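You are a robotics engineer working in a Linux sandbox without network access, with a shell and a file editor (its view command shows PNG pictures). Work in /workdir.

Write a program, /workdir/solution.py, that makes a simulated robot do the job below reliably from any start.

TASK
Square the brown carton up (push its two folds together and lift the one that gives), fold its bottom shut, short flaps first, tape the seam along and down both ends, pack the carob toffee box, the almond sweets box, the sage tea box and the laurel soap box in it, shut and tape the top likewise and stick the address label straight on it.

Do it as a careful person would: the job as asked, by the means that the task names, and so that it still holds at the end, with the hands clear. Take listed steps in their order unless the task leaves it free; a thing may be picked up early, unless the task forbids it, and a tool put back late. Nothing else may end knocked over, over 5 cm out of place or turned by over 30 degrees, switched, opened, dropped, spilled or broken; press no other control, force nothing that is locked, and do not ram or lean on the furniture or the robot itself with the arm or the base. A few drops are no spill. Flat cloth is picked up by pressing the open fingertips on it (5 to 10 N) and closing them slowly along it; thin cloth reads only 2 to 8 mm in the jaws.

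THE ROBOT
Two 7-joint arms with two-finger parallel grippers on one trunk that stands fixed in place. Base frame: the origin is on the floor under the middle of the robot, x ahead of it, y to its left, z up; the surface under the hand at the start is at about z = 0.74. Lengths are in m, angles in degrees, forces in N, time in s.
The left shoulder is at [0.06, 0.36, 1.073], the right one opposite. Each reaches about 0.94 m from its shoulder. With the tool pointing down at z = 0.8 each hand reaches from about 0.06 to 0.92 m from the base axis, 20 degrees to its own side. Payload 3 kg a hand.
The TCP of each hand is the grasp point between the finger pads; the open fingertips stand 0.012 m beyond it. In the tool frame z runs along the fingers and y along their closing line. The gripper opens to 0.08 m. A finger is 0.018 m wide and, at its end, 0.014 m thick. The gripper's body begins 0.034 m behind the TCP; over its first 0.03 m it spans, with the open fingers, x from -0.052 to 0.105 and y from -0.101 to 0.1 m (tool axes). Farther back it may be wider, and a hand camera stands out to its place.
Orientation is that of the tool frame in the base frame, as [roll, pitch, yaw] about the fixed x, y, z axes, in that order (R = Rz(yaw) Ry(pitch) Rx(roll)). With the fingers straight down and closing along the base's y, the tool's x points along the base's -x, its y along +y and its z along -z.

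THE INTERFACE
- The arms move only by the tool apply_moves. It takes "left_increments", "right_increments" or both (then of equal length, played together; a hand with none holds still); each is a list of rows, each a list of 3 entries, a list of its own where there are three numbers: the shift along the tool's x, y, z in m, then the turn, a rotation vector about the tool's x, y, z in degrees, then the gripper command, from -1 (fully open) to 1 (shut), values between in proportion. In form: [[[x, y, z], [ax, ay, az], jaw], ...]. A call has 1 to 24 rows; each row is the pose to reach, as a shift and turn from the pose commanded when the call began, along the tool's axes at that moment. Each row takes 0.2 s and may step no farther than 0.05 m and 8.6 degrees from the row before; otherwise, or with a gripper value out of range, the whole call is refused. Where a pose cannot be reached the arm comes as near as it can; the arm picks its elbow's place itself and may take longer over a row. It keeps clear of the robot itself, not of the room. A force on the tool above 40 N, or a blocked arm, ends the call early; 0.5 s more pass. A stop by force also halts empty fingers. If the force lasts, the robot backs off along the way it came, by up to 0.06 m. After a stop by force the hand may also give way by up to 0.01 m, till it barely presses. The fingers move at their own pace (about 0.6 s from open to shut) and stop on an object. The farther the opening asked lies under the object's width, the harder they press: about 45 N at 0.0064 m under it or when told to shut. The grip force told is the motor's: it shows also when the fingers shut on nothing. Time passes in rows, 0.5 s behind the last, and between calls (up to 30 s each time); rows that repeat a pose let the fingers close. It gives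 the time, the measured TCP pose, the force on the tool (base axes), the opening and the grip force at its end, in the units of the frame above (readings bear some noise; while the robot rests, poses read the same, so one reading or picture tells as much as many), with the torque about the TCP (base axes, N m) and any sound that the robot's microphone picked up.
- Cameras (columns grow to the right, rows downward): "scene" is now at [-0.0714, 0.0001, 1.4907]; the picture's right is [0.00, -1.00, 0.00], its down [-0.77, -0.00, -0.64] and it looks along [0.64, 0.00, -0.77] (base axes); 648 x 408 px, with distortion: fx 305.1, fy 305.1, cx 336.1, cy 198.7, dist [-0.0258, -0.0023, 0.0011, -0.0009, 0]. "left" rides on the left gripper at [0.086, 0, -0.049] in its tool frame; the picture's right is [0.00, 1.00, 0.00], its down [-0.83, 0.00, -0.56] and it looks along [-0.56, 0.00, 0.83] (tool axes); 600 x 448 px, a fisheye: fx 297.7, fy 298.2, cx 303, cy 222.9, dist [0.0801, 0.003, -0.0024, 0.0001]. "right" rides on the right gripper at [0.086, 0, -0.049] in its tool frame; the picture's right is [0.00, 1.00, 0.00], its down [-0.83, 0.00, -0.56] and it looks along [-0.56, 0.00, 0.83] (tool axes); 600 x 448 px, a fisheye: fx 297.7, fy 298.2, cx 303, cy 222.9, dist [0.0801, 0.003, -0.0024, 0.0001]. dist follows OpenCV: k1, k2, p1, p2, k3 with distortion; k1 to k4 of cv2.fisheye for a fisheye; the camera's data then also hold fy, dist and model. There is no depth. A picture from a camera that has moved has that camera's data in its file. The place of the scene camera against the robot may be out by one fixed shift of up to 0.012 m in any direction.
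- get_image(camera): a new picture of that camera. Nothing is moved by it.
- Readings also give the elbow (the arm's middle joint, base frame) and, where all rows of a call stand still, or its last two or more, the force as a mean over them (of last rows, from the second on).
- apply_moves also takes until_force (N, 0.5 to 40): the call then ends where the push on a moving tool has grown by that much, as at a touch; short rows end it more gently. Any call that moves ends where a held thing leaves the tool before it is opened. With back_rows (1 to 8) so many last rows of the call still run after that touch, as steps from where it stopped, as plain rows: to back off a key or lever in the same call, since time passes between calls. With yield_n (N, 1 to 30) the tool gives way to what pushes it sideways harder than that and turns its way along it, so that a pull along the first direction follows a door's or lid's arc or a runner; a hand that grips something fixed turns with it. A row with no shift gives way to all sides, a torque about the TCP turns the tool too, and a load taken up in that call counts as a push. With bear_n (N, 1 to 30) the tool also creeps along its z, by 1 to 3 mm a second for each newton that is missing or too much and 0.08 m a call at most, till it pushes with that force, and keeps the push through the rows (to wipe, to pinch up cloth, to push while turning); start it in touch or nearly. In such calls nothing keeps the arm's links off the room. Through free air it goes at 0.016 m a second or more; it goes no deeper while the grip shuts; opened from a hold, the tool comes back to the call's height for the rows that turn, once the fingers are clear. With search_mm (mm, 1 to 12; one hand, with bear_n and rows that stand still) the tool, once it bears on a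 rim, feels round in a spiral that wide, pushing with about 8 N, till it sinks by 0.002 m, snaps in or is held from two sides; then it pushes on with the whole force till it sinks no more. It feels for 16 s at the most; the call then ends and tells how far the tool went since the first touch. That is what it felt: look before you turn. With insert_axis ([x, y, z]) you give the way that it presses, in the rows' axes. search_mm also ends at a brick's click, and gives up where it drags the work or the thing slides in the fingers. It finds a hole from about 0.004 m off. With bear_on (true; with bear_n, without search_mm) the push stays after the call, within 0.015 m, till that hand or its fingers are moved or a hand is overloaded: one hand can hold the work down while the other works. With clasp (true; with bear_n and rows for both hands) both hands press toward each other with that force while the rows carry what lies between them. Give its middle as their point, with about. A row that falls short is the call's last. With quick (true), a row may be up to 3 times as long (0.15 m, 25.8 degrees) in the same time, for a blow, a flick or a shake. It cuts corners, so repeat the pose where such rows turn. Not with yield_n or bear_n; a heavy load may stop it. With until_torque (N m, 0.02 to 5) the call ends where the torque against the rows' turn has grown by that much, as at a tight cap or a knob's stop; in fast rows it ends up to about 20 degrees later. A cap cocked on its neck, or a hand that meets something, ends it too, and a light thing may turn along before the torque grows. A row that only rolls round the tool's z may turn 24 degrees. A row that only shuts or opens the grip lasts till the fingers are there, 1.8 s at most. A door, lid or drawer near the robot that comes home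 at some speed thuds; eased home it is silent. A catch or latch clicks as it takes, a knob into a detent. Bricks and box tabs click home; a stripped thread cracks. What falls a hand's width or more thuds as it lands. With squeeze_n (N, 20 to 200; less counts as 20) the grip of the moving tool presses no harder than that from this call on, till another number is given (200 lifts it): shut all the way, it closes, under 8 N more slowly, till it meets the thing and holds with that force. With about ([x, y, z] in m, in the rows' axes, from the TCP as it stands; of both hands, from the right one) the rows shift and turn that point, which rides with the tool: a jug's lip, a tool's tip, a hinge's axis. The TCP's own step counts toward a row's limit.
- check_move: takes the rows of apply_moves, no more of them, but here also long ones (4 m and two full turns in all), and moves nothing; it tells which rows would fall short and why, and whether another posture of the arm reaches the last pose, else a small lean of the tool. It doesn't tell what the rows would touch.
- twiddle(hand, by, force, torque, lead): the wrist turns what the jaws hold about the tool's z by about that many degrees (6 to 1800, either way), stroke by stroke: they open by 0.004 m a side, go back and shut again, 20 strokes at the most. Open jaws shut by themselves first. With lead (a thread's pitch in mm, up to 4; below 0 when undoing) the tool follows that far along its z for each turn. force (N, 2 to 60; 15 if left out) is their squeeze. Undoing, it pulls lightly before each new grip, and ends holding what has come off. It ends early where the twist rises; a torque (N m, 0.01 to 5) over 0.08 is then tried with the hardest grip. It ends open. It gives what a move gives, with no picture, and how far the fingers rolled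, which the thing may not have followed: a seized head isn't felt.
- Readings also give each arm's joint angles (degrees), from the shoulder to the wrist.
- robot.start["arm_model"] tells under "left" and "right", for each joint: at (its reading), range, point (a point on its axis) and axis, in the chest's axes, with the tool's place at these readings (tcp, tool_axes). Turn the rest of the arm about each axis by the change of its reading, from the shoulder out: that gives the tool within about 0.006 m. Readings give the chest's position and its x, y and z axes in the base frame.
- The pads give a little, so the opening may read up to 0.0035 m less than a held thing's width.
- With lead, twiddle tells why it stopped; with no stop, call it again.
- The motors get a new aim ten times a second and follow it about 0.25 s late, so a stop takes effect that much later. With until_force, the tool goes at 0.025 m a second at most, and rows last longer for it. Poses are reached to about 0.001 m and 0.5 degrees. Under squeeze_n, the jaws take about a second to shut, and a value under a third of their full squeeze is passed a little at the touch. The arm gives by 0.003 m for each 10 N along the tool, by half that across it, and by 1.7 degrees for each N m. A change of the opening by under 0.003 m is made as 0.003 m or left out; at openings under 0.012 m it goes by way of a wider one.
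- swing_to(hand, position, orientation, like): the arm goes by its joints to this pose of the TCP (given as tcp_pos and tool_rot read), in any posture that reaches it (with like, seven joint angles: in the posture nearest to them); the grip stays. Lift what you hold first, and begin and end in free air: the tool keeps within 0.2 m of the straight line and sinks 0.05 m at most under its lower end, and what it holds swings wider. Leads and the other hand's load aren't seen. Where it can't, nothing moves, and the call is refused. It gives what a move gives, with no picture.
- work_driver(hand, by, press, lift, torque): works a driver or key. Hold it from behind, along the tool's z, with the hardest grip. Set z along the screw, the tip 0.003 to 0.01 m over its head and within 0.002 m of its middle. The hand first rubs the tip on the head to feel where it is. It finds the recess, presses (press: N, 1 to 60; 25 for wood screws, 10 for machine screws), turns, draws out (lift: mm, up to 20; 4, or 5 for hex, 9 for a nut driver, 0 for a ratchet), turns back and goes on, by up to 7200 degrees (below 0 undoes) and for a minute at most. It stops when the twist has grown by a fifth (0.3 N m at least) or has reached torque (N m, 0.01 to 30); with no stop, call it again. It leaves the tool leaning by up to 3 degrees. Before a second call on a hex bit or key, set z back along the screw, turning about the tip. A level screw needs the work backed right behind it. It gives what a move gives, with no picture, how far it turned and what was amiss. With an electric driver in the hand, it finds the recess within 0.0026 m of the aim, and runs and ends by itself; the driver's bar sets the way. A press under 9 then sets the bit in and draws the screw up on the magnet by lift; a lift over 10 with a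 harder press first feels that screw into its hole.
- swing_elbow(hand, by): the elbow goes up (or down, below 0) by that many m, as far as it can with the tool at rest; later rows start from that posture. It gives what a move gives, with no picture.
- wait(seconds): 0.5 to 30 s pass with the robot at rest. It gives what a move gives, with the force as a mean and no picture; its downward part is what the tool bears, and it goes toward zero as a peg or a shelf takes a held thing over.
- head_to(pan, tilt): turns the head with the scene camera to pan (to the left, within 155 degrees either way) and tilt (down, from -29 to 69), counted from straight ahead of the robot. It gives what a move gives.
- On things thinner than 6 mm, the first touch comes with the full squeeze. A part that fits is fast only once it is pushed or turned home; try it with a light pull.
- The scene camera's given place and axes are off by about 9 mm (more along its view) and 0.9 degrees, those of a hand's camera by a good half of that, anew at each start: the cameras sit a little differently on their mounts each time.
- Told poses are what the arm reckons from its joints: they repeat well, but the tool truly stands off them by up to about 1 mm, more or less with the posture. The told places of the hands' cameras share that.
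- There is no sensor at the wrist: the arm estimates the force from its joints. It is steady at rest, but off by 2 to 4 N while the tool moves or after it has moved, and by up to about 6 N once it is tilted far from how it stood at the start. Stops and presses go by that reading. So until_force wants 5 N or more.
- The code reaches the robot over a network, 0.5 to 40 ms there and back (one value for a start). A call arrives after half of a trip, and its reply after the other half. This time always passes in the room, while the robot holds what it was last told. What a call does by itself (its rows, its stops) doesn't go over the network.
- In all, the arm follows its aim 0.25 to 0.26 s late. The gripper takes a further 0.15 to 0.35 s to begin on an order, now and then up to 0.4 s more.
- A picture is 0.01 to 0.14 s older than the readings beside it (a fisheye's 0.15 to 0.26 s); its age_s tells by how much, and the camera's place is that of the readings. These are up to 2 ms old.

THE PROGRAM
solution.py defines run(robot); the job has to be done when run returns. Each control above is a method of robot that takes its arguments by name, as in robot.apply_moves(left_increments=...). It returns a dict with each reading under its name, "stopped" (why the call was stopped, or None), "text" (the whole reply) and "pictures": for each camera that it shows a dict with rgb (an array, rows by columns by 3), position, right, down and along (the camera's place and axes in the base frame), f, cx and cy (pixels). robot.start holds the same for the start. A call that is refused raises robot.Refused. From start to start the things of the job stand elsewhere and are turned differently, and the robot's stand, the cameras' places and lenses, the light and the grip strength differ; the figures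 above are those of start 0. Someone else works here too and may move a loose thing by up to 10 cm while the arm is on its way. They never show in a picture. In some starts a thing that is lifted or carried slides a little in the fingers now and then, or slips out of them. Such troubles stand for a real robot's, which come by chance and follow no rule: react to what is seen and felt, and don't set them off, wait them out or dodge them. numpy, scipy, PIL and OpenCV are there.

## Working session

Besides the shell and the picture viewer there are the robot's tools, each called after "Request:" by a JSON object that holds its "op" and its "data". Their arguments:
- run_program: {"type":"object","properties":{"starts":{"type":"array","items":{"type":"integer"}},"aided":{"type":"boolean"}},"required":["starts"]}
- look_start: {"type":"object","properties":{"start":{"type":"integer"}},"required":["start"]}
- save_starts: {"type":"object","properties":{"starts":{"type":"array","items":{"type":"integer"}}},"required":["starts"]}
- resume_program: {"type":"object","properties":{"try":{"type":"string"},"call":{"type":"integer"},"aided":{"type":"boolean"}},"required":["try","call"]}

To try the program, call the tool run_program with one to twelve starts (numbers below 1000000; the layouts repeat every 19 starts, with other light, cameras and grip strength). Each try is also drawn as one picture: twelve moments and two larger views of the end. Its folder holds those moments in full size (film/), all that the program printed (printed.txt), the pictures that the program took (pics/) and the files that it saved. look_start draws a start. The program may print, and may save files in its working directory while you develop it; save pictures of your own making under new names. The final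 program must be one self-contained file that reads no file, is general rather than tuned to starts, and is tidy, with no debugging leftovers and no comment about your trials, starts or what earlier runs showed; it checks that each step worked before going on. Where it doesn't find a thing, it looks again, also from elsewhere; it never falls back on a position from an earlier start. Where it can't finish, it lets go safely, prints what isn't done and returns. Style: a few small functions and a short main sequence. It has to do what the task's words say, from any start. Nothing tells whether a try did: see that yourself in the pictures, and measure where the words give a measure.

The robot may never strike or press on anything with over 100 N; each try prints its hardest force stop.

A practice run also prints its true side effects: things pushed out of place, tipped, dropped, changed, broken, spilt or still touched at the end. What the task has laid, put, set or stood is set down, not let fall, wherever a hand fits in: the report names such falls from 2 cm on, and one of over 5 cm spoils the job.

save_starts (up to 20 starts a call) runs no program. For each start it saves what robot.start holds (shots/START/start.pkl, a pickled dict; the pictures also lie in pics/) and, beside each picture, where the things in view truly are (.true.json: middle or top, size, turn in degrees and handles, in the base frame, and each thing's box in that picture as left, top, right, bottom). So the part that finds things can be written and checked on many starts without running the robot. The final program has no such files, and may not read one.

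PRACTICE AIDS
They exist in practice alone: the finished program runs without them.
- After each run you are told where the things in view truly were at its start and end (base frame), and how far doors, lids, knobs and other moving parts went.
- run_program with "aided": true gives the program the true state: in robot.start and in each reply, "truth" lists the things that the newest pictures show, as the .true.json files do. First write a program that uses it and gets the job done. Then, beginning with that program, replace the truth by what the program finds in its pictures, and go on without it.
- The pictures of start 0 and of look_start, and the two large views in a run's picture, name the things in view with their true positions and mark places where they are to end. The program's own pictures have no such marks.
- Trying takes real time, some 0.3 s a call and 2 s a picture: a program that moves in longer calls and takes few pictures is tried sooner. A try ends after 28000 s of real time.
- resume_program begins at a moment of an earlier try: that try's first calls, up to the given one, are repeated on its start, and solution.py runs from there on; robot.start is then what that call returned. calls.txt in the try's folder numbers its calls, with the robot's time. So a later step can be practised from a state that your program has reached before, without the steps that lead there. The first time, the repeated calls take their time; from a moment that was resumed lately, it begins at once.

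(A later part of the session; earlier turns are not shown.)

View /workdir/tmp/a.jpg

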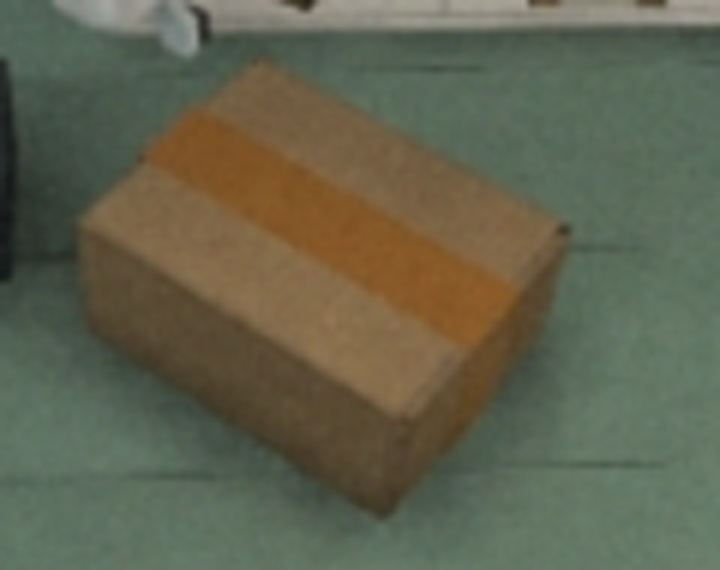

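```bash
cd /workdir && ls && wc -l src/* exp/*
```

```text
__pycache__
exp
last.sh
mk.sh
pics
pics.sh
runs
shots
solution.py
src
start0
tmp
   55 src/camera.py
   55 src/dev.py
  225 src/motion.py
  131 src/reach.py
  117 src/strokes.py
    7 exp/clasp.py
   32 exp/e1.py
   18 exp/e10.py
   16 exp/e11.py
   25 exp/e12.py
   21 exp/e13.py
   12 exp/e14.py
    8 exp/e15.py
   11 exp/e16.py
   18 exp/e17.py
   16 exp/e18.py
   12 exp/e19.py
    8 exp/e2.py
   23 exp/e20.py
   21 exp/e21.py
   47 exp/e22.py
   21 exp/e23.py
   29 exp/e24.py
   16 exp/e25.py
    8 exp/e3.py
   25 exp/e4.py
   18 exp/e5.py
   12 exp/e6.py
   29 exp/e7.py
   13 exp/e8.py
   11 exp/e9.py
   10 exp/flap.py
    6 exp/gun.py
    7 exp/head.py
   11 exp/open.py
 1094 total
```

```bash
cd /workdir && cat src/motion.py src/reach.py
```

```text
import numpy as np
from scipy.spatial.transform import Rotation

HANDS = ("left", "right")
SIDE = {"left": -1, "right": 1}
X, Y, Z = np.eye(3)
TABLE = 0.74
TIP = 0.012


class Failed(Exception):
    """A step of the job did not work."""


def unit(v):
    v = np.asarray(v, float)
    return v / np.linalg.norm(v)


def turn(axis, degrees):
    return Rotation.from_rotvec(unit(axis) * np.radians(degrees)).as_matrix()


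def pose(position, rotation=None):
    T = np.eye(4)
    T[:3, 3] = position
    if rotation is not None:
        T[:3, :3] = rotation
    return T


def aim(fingers, camera):
    """Tool rotation with the fingers along one direction and the camera toward another."""
    z = unit(fingers)
    x = unit(np.asarray(camera, float) - z * np.dot(camera, z))
    return np.column_stack([x, np.cross(z, x), z])


def shifted(T, shift):
    return pose(T[:3, 3] + shift, T[:3, :3])


def turned(T, point, axis, degrees):
    R = turn(axis, degrees)
    return pose(point + R @ (T[:3, 3] - point), R @ T[:3, :3])


def tool_at(point, R, offset=(0, 0, TIP)):
    """Pose that brings a point of the tool (the fingertips, if not given) to a place."""
    return pose(np.asarray(point, float) - R @ np.asarray(offset, float), R)


def gap(A, B):
    """Distance in m and angle in degrees between two poses."""
    angle = Rotation.from_matrix(A[:3, :3].T @ B[:3, :3]).magnitude()
    return np.linalg.norm(A[:3, 3] - B[:3, 3]), np.degrees(angle)


def blend(A, B, share):
    spin = Rotation.from_matrix(A[:3, :3].T @ B[:3, :3]).as_rotvec()
    return pose(A[:3, 3] + share * (B[:3, 3] - A[:3, 3]),
                A[:3, :3] @ Rotation.from_rotvec(spin * share).as_matrix())


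def leg(A, B, count):
    return [blend(A, B, (k + 1) / count) for k in range(count)]


class Arms:
    """Moves the hands through poses given in the base frame."""

    def __init__(self, robot):
        self.robot = robot
        self.reading = robot.wait(seconds=0.5)
        self.aimed = {h: self.at(h) for h in HANDS}
        self.links = {h: Linkage(getattr(robot, "first", robot.start), h) for h in HANDS}
        self.blocks = {}
        self.heard = ""
        self.opening = {h: self.width(h) if self.grip(h) < 5 else 0.0 for h in HANDS}

    def at(self, hand):
        R = Rotation.from_euler("xyz", self.reading[hand + "_tool_rot"], degrees=True)
        return pose(self.reading[hand + "_tcp_pos"], R.as_matrix())

    def width(self, hand):
        return self.reading[hand + "_gripper_width"]

    def grip(self, hand):
        return self.reading[hand + "_gripper_force"]

    def force(self, hand):
        return np.array(self.reading[hand + "_force"])

    def joints(self, hand):
        return np.array(self.reading[hand + "_joint angles"])

    def rest(self, seconds=0.5):
        self.reading = self.robot.wait(seconds=seconds)

    def rows(self, hand, path):
        back = np.linalg.inv(self.aimed[hand])
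        jaw = float(np.clip(1 - self.opening[hand] / 0.04, -1, 1))
        steps = [back @ T for T in path]
        return [[s[:3, 3].tolist(), Rotation.from_matrix(s[:3, :3]).as_rotvec(degrees=True).tolist(), jaw]
                for s in steps]

    def fill(self, ways, step, swivel):
        """Cuts the legs between the given poses into rows."""
        paths = {h: [] for h in ways}
        last = {h: self.aimed[h] for h in ways}
        for k in range(max(len(w) for w in ways.values())):
            goal = {h: w[min(k, len(w) - 1)] for h, w in ways.items()}
            gaps = [gap(last[h], goal[h]) for h in ways]
            count = int(np.ceil(max(1e-3, *(max(d / step, a / swivel) for d, a in gaps))))
            for h in ways:
                paths[h] += [blend(last[h], goal[h], (i + 1) / count) for i in range(count)]
            last = goal
        return paths

    def move(self, step=0.04, swivel=8.0, **given):
        """Moves one or both hands through their poses; gives the reason for a stop, if any."""
        ways = {h: given.pop(h) for h in HANDS if h in given}
        ways = {h: w if isinstance(w, list) else [w] for h, w in ways.items()}
        paths = self.fill(ways, step, swivel)
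        for first in range(0, len(next(iter(paths.values()))), 24):
            parts = {h: p[first:first + 24] for h, p in paths.items()}
            rows = {h + "_increments": self.rows(h, p) for h, p in parts.items()}
            self.reading = self.robot.apply_moves(**rows, **given)
            self.heard += self.reading.get("heard") or ""
            stopped = self.reading["stopped"]
            for h, part in parts.items():
                off, askew = gap(self.at(h), part[-1])
                if not stopped and "bear_n" not in given and (off > 0.015 or askew > 6):
                    stopped = "fell short"
                self.aimed[h] = self.at(h) if stopped or "bear_n" in given else part[-1]
            if stopped:
                return stopped
        return None

    def jaws(self, squeeze=None, **openings):
        self.opening.update(openings)
        extra = {"squeeze_n": squeeze} if squeeze else {}
        self.move(**{h: [self.aimed[h]] for h in openings}, **extra)

    def swing(self, hand, T, like=None):
        angles = Rotation.from_matrix(T[:3, :3]).as_euler("xyz", degrees=True)
        extra = {} if like is None else {"like": [float(a) for a in like]}
        self.reading = self.robot.swing_to(hand=hand, position=T[:3, 3].tolist(), orientation=angles.tolist(), **extra)
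        self.aimed[hand] = self.at(hand)

    def plan(self, steps, touched=()):
        """Marks a course of steps (each with poses for one or both hands); gives the hands' first postures, in order."""
        blocks = [b for name, b in self.blocks.items() if name not in touched]
        passed = [b for name, b in self.blocks.items() if name in touched]
        found = {}
        for h, link in self.links.items():
            given = [step[h] for step in steps if h in step]
            path = [given[0] if given else self.aimed[h]]
            for step in steps:
                path.append(step.get(h, path[-1]))
            ways, tracks, marks, costs = link.options(self.joints(h), path[1:], blocks, passed, given)
            keep = np.argsort(costs - np.minimum(marks, 0.6))[:12]
            found[h] = dict(keep=keep, first=ways[keep, -4], ways=link.balls(ways[keep]), tracks=link.balls(tracks[keep]),
                            marks=marks[keep] if given else np.ones(1), costs=costs[keep])
        left, right = found["left"], found["right"]
        lw, rw = left["ways"][:, None], right["ways"][None]
        orders = [np.minimum(apart(lw[:, :, 1:], rw[:, :, :1]), apart(lw[:, :, -1:], rw[:, :, 1:])).min(-1),
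                  np.minimum(apart(lw[:, :, :1], rw[:, :, 1:]), apart(lw[:, :, 1:], rw[:, :, -1:])).min(-1)]
        between = (np.minimum(apart(left["tracks"][:, None], right["tracks"][None]).min(-1), np.max(orders, 0) - 0.01) + 0.01) / 0.04
        marks = np.minimum(np.minimum.outer(left["marks"], right["marks"]), between)
        worth = np.minimum(marks, 0.5) + 0.15 * marks - np.add.outer(left["costs"], right["costs"]) - 2 * (marks < 0.05)
        i, j = np.unravel_index(worth.argmax(), worth.shape)
        self.why = (left["marks"][i], right["marks"][j], between[i, j])
        firsts = [(h, found[h]["keep"][k], found[h]["first"][k]) for h, k in zip(HANDS, (i, j))]
        return marks[i, j], firsts if orders[0][i, j] >= orders[1][i, j] else firsts[::-1]

    def ready(self, steps, touched=()):
        """Brings the hands to where a course of steps begins, in postures that can follow all of it."""
        starts = {h: step[h] for step in steps[::-1] for h in step}
        for attempt in range(4):
            mark, firsts = self.plan(steps, touched)
            print("ready", np.round(self.why, 2), [(h[0], q.round() if k > 1 else int(k)) for h, k, q in firsts])
            if mark > 0 and all(self.enter(h, starts[h], kind, q) for h, kind, q in firsts if h in starts):
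                return
            self.withdraw(attempt)
        raise Failed("the arms find no way to their next place")

    def enter(self, hand, T, kind, posture):
        """Takes a hand to a pose: straight (kind 0), overhead (1) or by a swing into a posture."""
        up, over = (self.links[hand].raised(end) for end in (self.aimed[hand], T))
        if kind > 1:
            self.go(**{hand: up}, step=0.045)
            try:
                self.swing(hand, over, posture)
            except self.robot.Refused:
                return False
        self.go(**{hand: [up, over, T] if kind == 1 else T}, step=0.045)
        return True

    def withdraw(self, variant=0):
        """Both hands go up and out to their own sides."""
        ways = {}
        for h in HANDS:
            here = self.aimed[h]
            high = max(here[2, 3], 1.12 + 0.03 * variant)
            side = [0.5 - 0.04 * (variant % 2), -SIDE[h] * (0.32 - 0.05 * variant), high]
            ways[h] = [shifted(here, (high - here[2, 3]) * Z), pose(side, here[:3, :3])]
        self.move(**ways, step=0.045)

    def go(self, step=0.015, **given):
        """A move that has to go through."""
        stopped = self.move(step=step, **given)
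        if stopped:
            raise Failed(f"a move was stopped ({stopped})")

    def play(self, steps, **given):
        """Goes through a course of steps."""
        ways = {h: [self.aimed[h]] for step in steps for h in step}
        for step in steps:
            for h, way in ways.items():
                way.append(step.get(h, way[-1]))
        self.go(**{h: way[1:] for h, way in ways.items()}, **given)

    def picture(self, camera):
        return self.robot.get_image(camera=camera)["pictures"][camera]


def clearance(balls, blocks):
    """Least distance of balls (x, y, z, radius along the last axis) from blocks (pose, half sizes)."""
    least = np.full(balls.shape[:-2], 1.0)
    for place, half in blocks:
        over = np.abs((balls[..., :3] - place[:3, 3]) @ place[:3, :3]) - half
        distance = np.linalg.norm(np.maximum(over, 0), axis=-1) + np.minimum(over.max(-1), 0)
        least = np.minimum(least, (distance - balls[..., 3]).min(-1))
    return least


def apart(one, other):
    """Least distance between two sets of balls."""
    distance = np.linalg.norm(one[..., :, None, :3] - other[..., None, :, :3], axis=-1)
    return (distance - one[..., :, None, 3] - other[..., None, :, 3]).min((-1, -2))


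HAND_BALLS = np.array([[0, y, -0.058, 0.03] for y in (-0.072, -0.025, 0.025, 0.072)]
                      + [[0, -0.072, -0.085, 0.03], [0, 0.072, -0.085, 0.03], [0, -0.07, -0.13, 0.028],
                         [-0.032, 0, -0.061, 0.025], [0.094, 0, -0.064, 0.023], [0, -0.03, -0.008, 0.02], [0, 0.03, -0.008, 0.02]])
ROOM = [(pose([0.6, 0, TABLE - 0.1]), np.array([0.4, 1.0, 0.1])), (pose([-0.15, 0, 1.0]), np.array([0.1, 0.15, 0.6]))]


def carried(balls, p, R):
    """Balls given in the tool's frame, for many tool poses."""
    centres = p[:, None] + balls[:, :3] @ R.transpose(0, 2, 1)
    return np.concatenate([centres, np.broadcast_to(balls[:, 3:], (len(p), len(balls), 1))], -1)


class Linkage:
    """Kinematics of one arm, for many postures at once."""

    def __init__(self, start, hand):
        model = start["arm_model"][hand]
        chest = pose(start["chest position"], np.array(start["chest axes"]).T)
        self.zero = np.array(model["at"], float)
        self.limits = np.array(model["range"], float).T
        self.axes = np.array([unit(chest[:3, :3] @ a) for a in model["axis"]])
        self.points = np.array(model["point"]) @ chest[:3, :3].T + chest[:3, 3]
        self.tool = chest @ pose(model["tcp"], Rotation.from_matrix(np.array(model["tool_axes"]).T).as_matrix())
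        self.cross = np.array([np.cross(np.eye(3), a) for a in self.axes])
        self.side = SIDE[hand]
        self.load = HAND_BALLS

    def forward(self, q):
        """Tool position, tool rotation, and each joint's axis and point."""
        angle = np.radians(q - self.zero)[..., None, None]
        spins = np.eye(3) + np.sin(angle) * self.cross + (1 - np.cos(angle)) * (self.cross @ self.cross)
        R, t, axes, points = np.tile(np.eye(3), (len(q), 1, 1)), np.zeros((len(q), 3)), [], []
        for i in range(7):
            axes.append(R @ self.axes[i])
            points.append(R @ self.points[i] + t)
            R = R @ spins[:, i]
            t = points[-1] - R @ self.points[i]
        return R @ self.tool[:3, 3] + t, R @ self.tool[:3, :3], np.stack(axes, 1), np.stack(points, 1)

    def toward(self, q, T, rounds):
        """Least joint motion toward a tool pose, as the arm makes it; also what is left of the way."""
        for _ in range(rounds):
            p, R, axes, points = self.forward(q)
            miss = np.hstack([T[:3, 3] - p, Rotation.from_matrix(T[:3, :3] @ R.transpose(0, 2, 1)).as_rotvec()])
            J = np.concatenate([np.cross(axes, p[:, None] - points), axes], 2)
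            step = J @ np.linalg.solve(J.transpose(0, 2, 1) @ J + 1e-4 * np.eye(6), miss[..., None])
            step = np.degrees(step[..., 0])
            q = np.clip(q + step * np.minimum(1, 15 / (np.abs(step).max(1, keepdims=True) + 1e-9)), *self.limits)
        return q, np.linalg.norm(miss * [1, 1, 1, 0.2, 0.2, 0.2], axis=1)

    def balls(self, q):
        """Balls that wrap the arm (the first 11), the hand and its load."""
        p, R, axes, points = self.forward(q.reshape(-1, 7))
        shoulder, elbow, wrist, z = points[:, 1], points[:, 3], points[:, 4], R[:, :, 2]
        bulge = 0.065 * self.side * axes[:, 5]
        parts = [(shoulder + s * (elbow - shoulder), 0.08) for s in (0, 0.5, 1)]
        parts += [(elbow + s * (wrist - elbow), 0.065) for s in (0.25, 0.5, 1)]
        parts += [(elbow + s * (wrist - elbow) + bulge, 0.05) for s in (0.75, 1)]
        parts += [(p - back * z, r) for back, r in ((0.24, 0.052), (0.185, 0.05), (0.13, 0.047))]
        arm = np.stack([np.column_stack([c, np.full(len(p), r)]) for c, r in parts], 1)
        return np.concatenate([arm, carried(self.load, p, R)], 1).reshape(*q.shape[:-1], -1, 4)

    def clear(self, q, blocks):
        """Mark for the room left around postures: above 0 is safe, 1 is ample."""
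        balls = self.balls(q)
        arm, hand = balls[..., :11, :], balls[..., 11:, :]
        return np.min([clearance(arm, ROOM + blocks) / 0.04, clearance(hand, blocks) / 0.02, apart(arm[..., :3, :], hand) / 0.03], 0)

    def follow(self, q, path, blocks):
        """Postures at a path's poses from each first posture, and a mark for each."""
        track, mark = [q], np.ones(len(q))
        for A, B in zip(path, path[1:]):
            distance, angle = gap(A, B)
            count = int(np.ceil(max(distance / 0.03, angle / 6)))
            for i in range(count):
                before = q
                q, miss = self.toward(q, blend(A, B, (i + 1) / count), 3)
                room = np.minimum(q - self.limits[0], self.limits[1] - q).min(1)
                mark = np.min([mark, (room - 1) / 15, 1 - miss / 0.002, self.clear(q, blocks), 2 - np.abs(q - before).max(1) / 18], 0)
            track.append(q)
        return np.stack(track, 1), mark

    def postures(self, T, count=150):
        """Postures of all kinds that put the tool at a pose."""
        low, high = [-100, -50, -100, 60, -160, 0, -205], [100, 70, 100, 165, 160, 130, 115]
        q, miss = self.toward(np.random.default_rng(0).uniform(low, high, (count, 7)), T, 30)
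        q = q[(miss < 0.001) & (np.abs(q[:, 2]) < 120)]
        return q[np.unique(np.round(q / [20, 999, 20, 999, 60, 999, 90]), axis=0, return_index=True)[1]]

    def raised(self, T):
        """The pose above another from which a swing cannot bring the hand or its load down on anything."""
        wide = (np.linalg.norm(self.load[:, :2], axis=1) + self.load[:, 3]).max()
        return shifted(T, max(0.0, 1.02 + wide - T[2, 3]) * Z)

    def options(self, now, path, blocks, passed, anew):
        """Ways to the start of a path (straight, overhead, then swings) and tracks along it, with marks and costs."""
        p, R = self.forward(now[None])[:2]
        here, first = pose(p[0], R[0]), path[0]
        up, over = self.raised(here), self.raised(first)
        ways, marks = self.follow(now[None], [here] + leg(here, first, 14), blocks)
        costs = np.zeros(1)
        if anew:
            high, mark = self.follow(now[None], [here] + leg(here, up, 3) + leg(up, over, 8) + leg(over, first, 3), blocks)
            q = self.postures(first)
            down, lowered = self.follow(q, [first] + leg(first, over, 3), blocks)
            across = high[0, 3] + np.linspace(0, 1, 9)[1:-1, None] * (down[:, -1:] - high[0, 3])
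            swung = np.concatenate([np.repeat(high[:, :4], len(q), 0), across, down[:, ::-1]], 1)
            ways, marks = np.vstack([ways, high, swung]), np.r_[marks, mark, lowered]
            costs = np.r_[0, 0.03, 0.12 + 0.0003 * np.abs(q - now).sum(1)]
        tracks, followed = self.follow(ways[:, -1], path, blocks)
        marks = np.min([marks, followed, self.clear(ways[:, 1:], blocks + passed).min(1)], 0)
        elbows = self.forward(tracks.reshape(-1, 7))[3][:, 3, 2].reshape(len(tracks), -1)
        return ways, tracks, marks, costs + 0.001 * np.abs(tracks[:, 0, 2]) + 3 * np.maximum(0, 1.22 - elbows.min(1))
```

```bash
cd /workdir && cat src/strokes.py src/camera.py src/dev.py mk.sh last.sh pics.sh
```

```text
LONG, WIDE, HIGH, FLAP = 0.102, 0.077, 0.091, 0.075


def leaning(C, point, out, tilt, edge=(0, 0)):
    """Fingertips at a point of a frame, the wrist leaning toward the camera's side."""
    R = aim(-Z * np.cos(np.radians(tilt)) - out * np.sin(np.radians(tilt)), out)
    return C @ tool_at(point, R, (*edge, TIP))


def on_long_flap(C, hand, angle, inside, radius=0.056):
    """Fingertips on the inner or outer face of the hand's long flap, which stands at an angle from upright."""
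    g, a, face = SIDE[hand], np.radians(angle), -0.002 if inside else 0.002
    point = [0, g * (WIDE - radius * np.sin(a) + face * np.cos(a)), radius * np.cos(a) + face * np.sin(a)]
    tilt = np.interp(angle, [-40, 40, 70], [10, 25, 40]) if hand == "right" else 10
    return leaning(C, point, g * Y, tilt, (0.009 if inside or angle > 90 - tilt else -0.009, 0))


def splaying(C, hand):
    first = on_long_flap(C, hand, 18, True)
    arc = [on_long_flap(C, hand, a, True) for a in (0, -25, -50, -75, -100)]
    return [shifted(first, 0.07 * Z), first] + arc + [shifted(arc[-1], 0.13 * Z)]


def short_folding(C, hand, dip=0.014):
    g = SIDE[hand]
    tips = [(-0.02, 0.12, 0), (-0.02, 0.051, 0), (0.01, 0.051, 0), (0.03, 0.044, 0), (0.045, 0.026, 0), (0.055, 0.002, 3),
            (0.055, -dip, 3), (0.05, 0.1, 3)]
    return [leaning(C, [g * (LONG - u), 0, h], g * X, tilt, (-0.009, 0)) for u, h, tilt in tips]


def short_holding(C):
    return [leaning(C, [0, -0.045, h], -Y, 0) for h in (0.12, 0.05, -0.006)]


def long_folding(C, hand):
    g = SIDE[hand]
    edge = [(WIDE + FLAP * np.sin(a), FLAP * np.cos(a) - 0.019) for a in np.radians([75, 60, 45, 30, 15])]
    rise = [leaning(C, [0, g * n, h], g * Y, 10, (-0.009, 0)) for n, h in edge]
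    return [shifted(rise[0], 0.11 * Z)] + rise + [on_long_flap(C, hand, a, False, r) for a, r in ((10, 0.056), (40, 0.055), (70, 0.048), (96, 0.042))]


def seam_holding(C):
    """The left hand holds both long flaps shut, and leaves sideways."""
    places = [(0.06, 0, 0.12), (0.06, 0, 0.06), (0.06, 0, 0.02), (0.06, 0, -0.005), (0.06, 0, 0.02), (0.08, -0.2, 0.05)]
    return [leaning(C, place, -X, -15, (-0.009, 0)) for place in places]


def pinning(C):
    """The left hand comes in behind the gun and holds the carton down."""
    places = [(-0.06, -0.2, 0.1), (-0.06, -0.08, 0.08), (-0.06, 0, 0.03), (-0.06, 0, 0.01), (-0.06, 0, -0.004), (-0.06, 0, 0.12)]
    return [leaning(C, place, -X, 10) for place in places]


ROLLER = np.array([0.142, -0.049, 0])
GRIP = pose([-0.036, -0.017, 0.004], aim([np.sin(np.radians(6)), 0, -np.cos(np.radians(6))], -X))


def rolling(C, along, height, lean, grip=GRIP):
    """Hand with the gun's roller at a place over the seam, the handle leaning forward."""
    R = turn(Y, lean) @ np.column_stack([-Z, -X, Y])
    return C @ pose([along, 0, height] - R @ ROLLER, R) @ grip


def first_end(C):
    places = [(-0.16, 0.1, 0), (-0.135, -0.03, 0), (-0.125, -0.05, 0), (-0.111, -0.05, 0), (-0.111, 0, 0), (-0.109, 0.007, 2),
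              (-0.104, 0.011, 5), (-0.095, 0.01, 8), (-0.08, 0.009, 10)]
    return [rolling(C, *place) for place in places]


def second_end(C):
    places = [(0.085, 0.009, 10), (0.1, 0.009, 10), (0.11, 0.011, 20), (0.117, 0.006, 40), (0.117, -0.003, 50), (0.109, -0.012, 50),
              (0.109, -0.066, 50), (0.11, -0.066, 40), (0.113, -0.066, 36), (0.14, -0.06, 36), (0.15, 0.1, 20)]
    return [rolling(C, *place) for place in places]


def clasping(C, hand, lean, spare):
    g = SIDE[hand]
    return C @ turned(leaning(np.eye(4), [g * (LONG + 0.002 + spare), 0, 0], g * X, 35, (-0.009, 0)), np.zeros(3), X, lean)


def together(path, C):
    return [dict(zip(HANDS, poses)) for poses in zip(*(path(C, h) for h in HANDS))]


def alone(hand, path):
    return [{hand: T} for T in path]


def long_flaps(C):
    """The right hand brings its long flap over the short ones that the left holds down; then the left its own."""
    first, second = long_folding(C, "right"), long_folding(C, "left")
    clear = {h: shifted(way[-1], 0.11 * Z + 0.05 * SIDE[h] * C[:3, 1]) for h, way in zip(HANDS, (second, first))}
    return (alone("right", first[1:9]) + alone("left", [shifted(short_holding(C)[1], -0.012 * C[:3, 1]), second[0]]) + alone("right", first[9:])
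            + alone("left", second[1:]) + [clear])


def pinching(C, hand, height=0.053):
    g = SIDE[hand]
    return leaning(C, [g * LONG, g * 0.05, height], g * Y, 10)


def both(stroke, C, *given):
    return {h: stroke(C, h, *given) for h in HANDS}


def carrying(C, goal):
    count = int(np.ceil(max(1, gap(C, goal)[1] / 6)))
    return [both(pinching, blend(C, goal, k / count)) for k in range(count + 1)]


def gun_balls(grip=GRIP):
    middles = [(-0.12, -0.017), (0.01, 0.009), (0.064, 0.009), (0.037, 0.036), (0.037, -0.018), (0.095, -0.02), (0.128, -0.036)]
    balls = np.array([[x, y, 0, 0.031] for x, y in middles])
    balls[:, :3] = (balls[:, :3] - grip[:3, 3]) @ grip[:3, :3]
    return np.vstack([HAND_BALLS, balls])
import cv2


class View:
    """A picture with its camera: maps between the base frame and pixels."""

    def __init__(self, shot, correction=None):
        self.rgb = np.asarray(shot["rgb"])
        axes = np.column_stack([shot["right"], shot["down"], shot["along"]]).astype(float)
        u, _, vt = np.linalg.svd(axes)
        self.told = pose(shot["position"], u @ vt)
        self.pose = self.told if correction is None else self.told @ correction
        self.focal = np.array([shot["f"], shot.get("fy", shot["f"])], float)
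        self.centre = np.array([shot["cx"], shot["cy"]], float)
        self.dist = np.array(shot.get("dist", [0] * 5), float)
        self.fisheye = shot.get("model") == "fisheye"

    def lens(self, local):
        """Pixels of points given in the camera's axes."""
        x, y, z = np.moveaxis(local, -1, 0)
        k = self.dist
        if self.fisheye:
            r = np.hypot(x, y) + 1e-12
            a = np.minimum(np.arctan2(r, z), 1.6)
            s = a * (1 + a ** 2 * (k[0] + a ** 2 * (k[1] + a ** 2 * (k[2] + a ** 2 * k[3])))) / r
            flat = np.stack([x * s, y * s], -1)
        else:
            x, y = x / np.maximum(z, 1e-3), y / np.maximum(z, 1e-3)
            q = np.minimum(x * x + y * y, 3.0)
            s = 1 + q * (k[0] + q * (k[1] + q * k[4]))
            flat = np.stack([x * s + 2 * k[2] * x * y + k[3] * (q + 2 * x * x),
                             y * s + k[2] * (q + 2 * y * y) + 2 * k[3] * x * y], -1)
        return flat * self.focal + self.centre

    def pixels(self, points):
        return self.lens((np.asarray(points, float) - self.pose[:3, 3]) @ self.pose[:3, :3])

    def local_rays(self, pixels):
        K = np.array([[self.focal[0], 0, self.centre[0]], [0, self.focal[1], self.centre[1]], [0, 0, 1]])
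        given = np.asarray(pixels, float).reshape(-1, 1, 2)
        undo = cv2.fisheye.undistortPoints if self.fisheye else cv2.undistortPoints
        flat = undo(given, K, self.dist).reshape(-1, 2)
        rays = np.column_stack([flat, np.ones(len(flat))])
        return rays / np.linalg.norm(rays, axis=1, keepdims=True)

    def at_height(self, pixels, z):
        """Where the pixels' rays meet a level plane."""
        rays = self.local_rays(pixels) @ self.pose[:3, :3].T
        eye = self.pose[:3, 3]
        return eye + rays * ((z - eye[2]) / np.minimum(rays[:, 2], -1e-3))[:, None]

    def sample(self, image, points, outside=0):
        """Values of a picture at a grid of points of the base frame."""
        px = self.pixels(points).astype(np.float32)
        return cv2.remap(image, px[..., 0], px[..., 1], cv2.INTER_LINEAR, borderValue=outside)

# ---------------- dev helpers ----------------
import pickle, time
np.set_printoptions(precision=4, suppress=True, linewidth=200)
import builtins
LOG = open('log.txt', 'w')
def print(*a, **k):
    builtins.print(*a, **k, file=LOG); LOG.flush()
class Spy:
    def __init__(s, robot):
        s.r = robot; s.start = robot.start; s.Refused = robot.Refused; s.n = 0; s.truth = {}; s.log = []; s.verbose = True
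        s.take(robot.start)
        s.first = robot.start if 'arm_model' in robot.start else MODEL
    def take(s, o):
        s.fresh = {t['name'].replace('brown carton ', ''): t for t in o.get('truth', [])}
        s.truth.update(s.fresh)
    def __getattr__(s, name):
        def call(**k):
            o = getattr(s.r, name)(**k); s.n += 1; s.take(o)
            s.log.append((s.n, name, {a: b for a, b in o.items() if a not in ('pictures', 'text')}))
            if s.verbose and 't' in o:
                hs = [h for h in HANDS if h + '_increments' in k or k.get('hand') == h] or HANDS
                f = lambda v, d=3: '[' + ' '.join(f'{x:.{d}f}' for x in v) + ']'
                extra = [l for l in o['text'].split('\n') if not l.startswith(('t:', 'left_', 'right_', 'chest', 'head', 'left joints', 'right joints', 'stops so far'))]
                extra = [l[:130] for l in extra]
                print(f"#{s.n} {o['t']:.0f}s {name[:5]}", *[f"{h[0].upper()}{f(o[h+'_tcp_pos'])} F{f(o[h+'_force'],1)} w{o[h+'_gripper_width']*1000:.0f}" + (f" q{f(o[h+'_joint angles'],0)}" if s.verbose > 1 else '') for h in hs], s.angles(), *extra)
            elif s.verbose and name == 'get_image':
                print(f"#{s.n} pic {k['camera']}", s.angles())
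            return o
        return call
    def angles(s):
        return ' '.join(''.join(w[0] for w in n.split()[:2]) + f"{t['now']:.1f}" for n, t in sorted(s.fresh.items()) if 'now' in t)
    def show(s, *names):
        for n, t in s.fresh.items():
            if any(m in n for m in names): print('   ', {a: b for a, b in t.items() if a != 'box'})
    def save(s):
        pickle.dump(s.log, open('log.pkl', 'wb'))

def run(robot):
    spy = Spy(robot)
    try:
        main(spy)
    except Exception:
        import traceback; print(traceback.format_exc()); builtins.print(traceback.format_exc()[-600:])
    spy.save()
    print('END', spy.n)

CAM = np.array([[0, 1, 0], [-.8266, 0, -.5628], [-.5628, 0, .8266]]).T
def eye_pose(cam, target, right):
    cam = np.array(cam, float); al = unit(np.array(target) - cam)
    r = unit(np.array(right, float) - al * np.dot(right, al)); R = np.array([r, np.cross(al, r), al]).T @ CAM.T
    u, _, vt = np.linalg.svd(R); R = u @ vt
    return pose(cam - R @ np.array([.086, 0, -.049]), R)

MODEL={'arm_model': {'left': {'at': [6.88, 0.76, 2.13, 116.18, -0.03, 63.05, 9.04], 'range': [[-164.0, 164.0], [-99.0, 99.0], [-164.0, 164.0], [6.0, 174.0], [-164.0, 164.0], [-33.0, 179.0], [-209.0, 119.0]], 'point': [[0.06, 0.36, 0.0], [0.06, 0.36, 0.0], [0.0642, 0.3595, 0.316], [0.1456, 0.3466, 0.3149], [0.5207, 0.287, 0.2144], [0.5207, 0.287, 0.2144], [0.6076, 0.2732, 0.1075]], 'axis': [[0.0, 0.0, -1.0], [0.1198, 0.9928, 0.0], [-0.0132, 0.0016, -0.9999], [0.1567, 0.9876, -0.0005], [-0.8804, 0.1399, 0.4531], [0.157, 0.9876, 0.0], [-0.0002, 0.0001, 1.0]], 'slides': [False, False, False, False, False, False, False], 'tcp': [0.6076, 0.2732, 0.0075], 'tool_axes': [[-1.0, -0.0002, -0.0002], [-0.0002, 1.0, -0.0001], [0.0002, -0.0001, -1.0]]}, 'right': {'at':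 [10.23, -3.97, 4.94, 135.65, 0.46, 48.3, 14.88], 'range': [[-164.0, 164.0], [-99.0, 99.0], [-164.0, 164.0], [6.0, 174.0], [-164.0, 164.0], [-33.0, 179.0], [-209.0, 119.0]], 'point': [[0.06, -0.36, 0.0], [0.06, -0.36, 0.0], [0.0385, -0.3639, 0.3152], [0.1179, -0.3423, 0.3209], [0.4479, -0.2542, 0.1271], [0.4479, -0.2542, 0.1271], [0.533, -0.2316, 0.0201]], 'axis': [[0.0, 0.0, 1.0], [-0.1775, 0.9841, 0.0], [-0.0682, -0.0123, 0.9976], [-0.2614, 0.9652, -0.006], [0.7218, 0.1913, -0.6652], [-0.2563, 0.9666, 0.0], [0.0001, 0.0, -1.0]], 'slides': [False, False, False, False, False, False, False], 'tcp': [0.533, -0.2316, -0.0799], 'tool_axes': [[-1.0, 0.0005, -0.0001], [0.0005, 1.0, 0.0], [0.0001, 0.0, -1.0]]}}, 'chest position': [-0.0001, 0.0001, 1.073], 'chest axes': [[1.0, 0.0004, 0.0], [-0.0004, 1.0, 0.0], [0.0, 0.0, 1.0]]}
#!/bin/bash
# usage: mk.sh file...  -> solution.py = motion + dev + files
cd /workdir; cat src/motion.py src/reach.py src/camera.py src/strokes.py src/dev.py exp/head.py "$@" > solution.py; python3 -m py_compile solution.py
#!/bin/bash
cd /workdir; d=$(ls -d runs/* | tail -1); echo $d; tail -${1:-60} $d/log.txt | sed -E "s/ [bflr][bt]-?0\.[0-9]//g; s/'moves': 'turns', //; s/, 'shut_open.*//; s/ (bw|rw)[0-9.]+//g; s/ apply//; s/'name': 'brown carton//" | cut -c1-${W:-200}
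#!/bin/bash
# pics.sh cols scale [pattern] [run]
cd /workdir; rm -f tmp/a.jpg; d=${4:-$(ls -d runs/* | tail -1)}; python3 tmp/mont.py $1 $2 $(ls $d/pics/*.png | grep -v /000_ | grep -E "${3:-.}")
```

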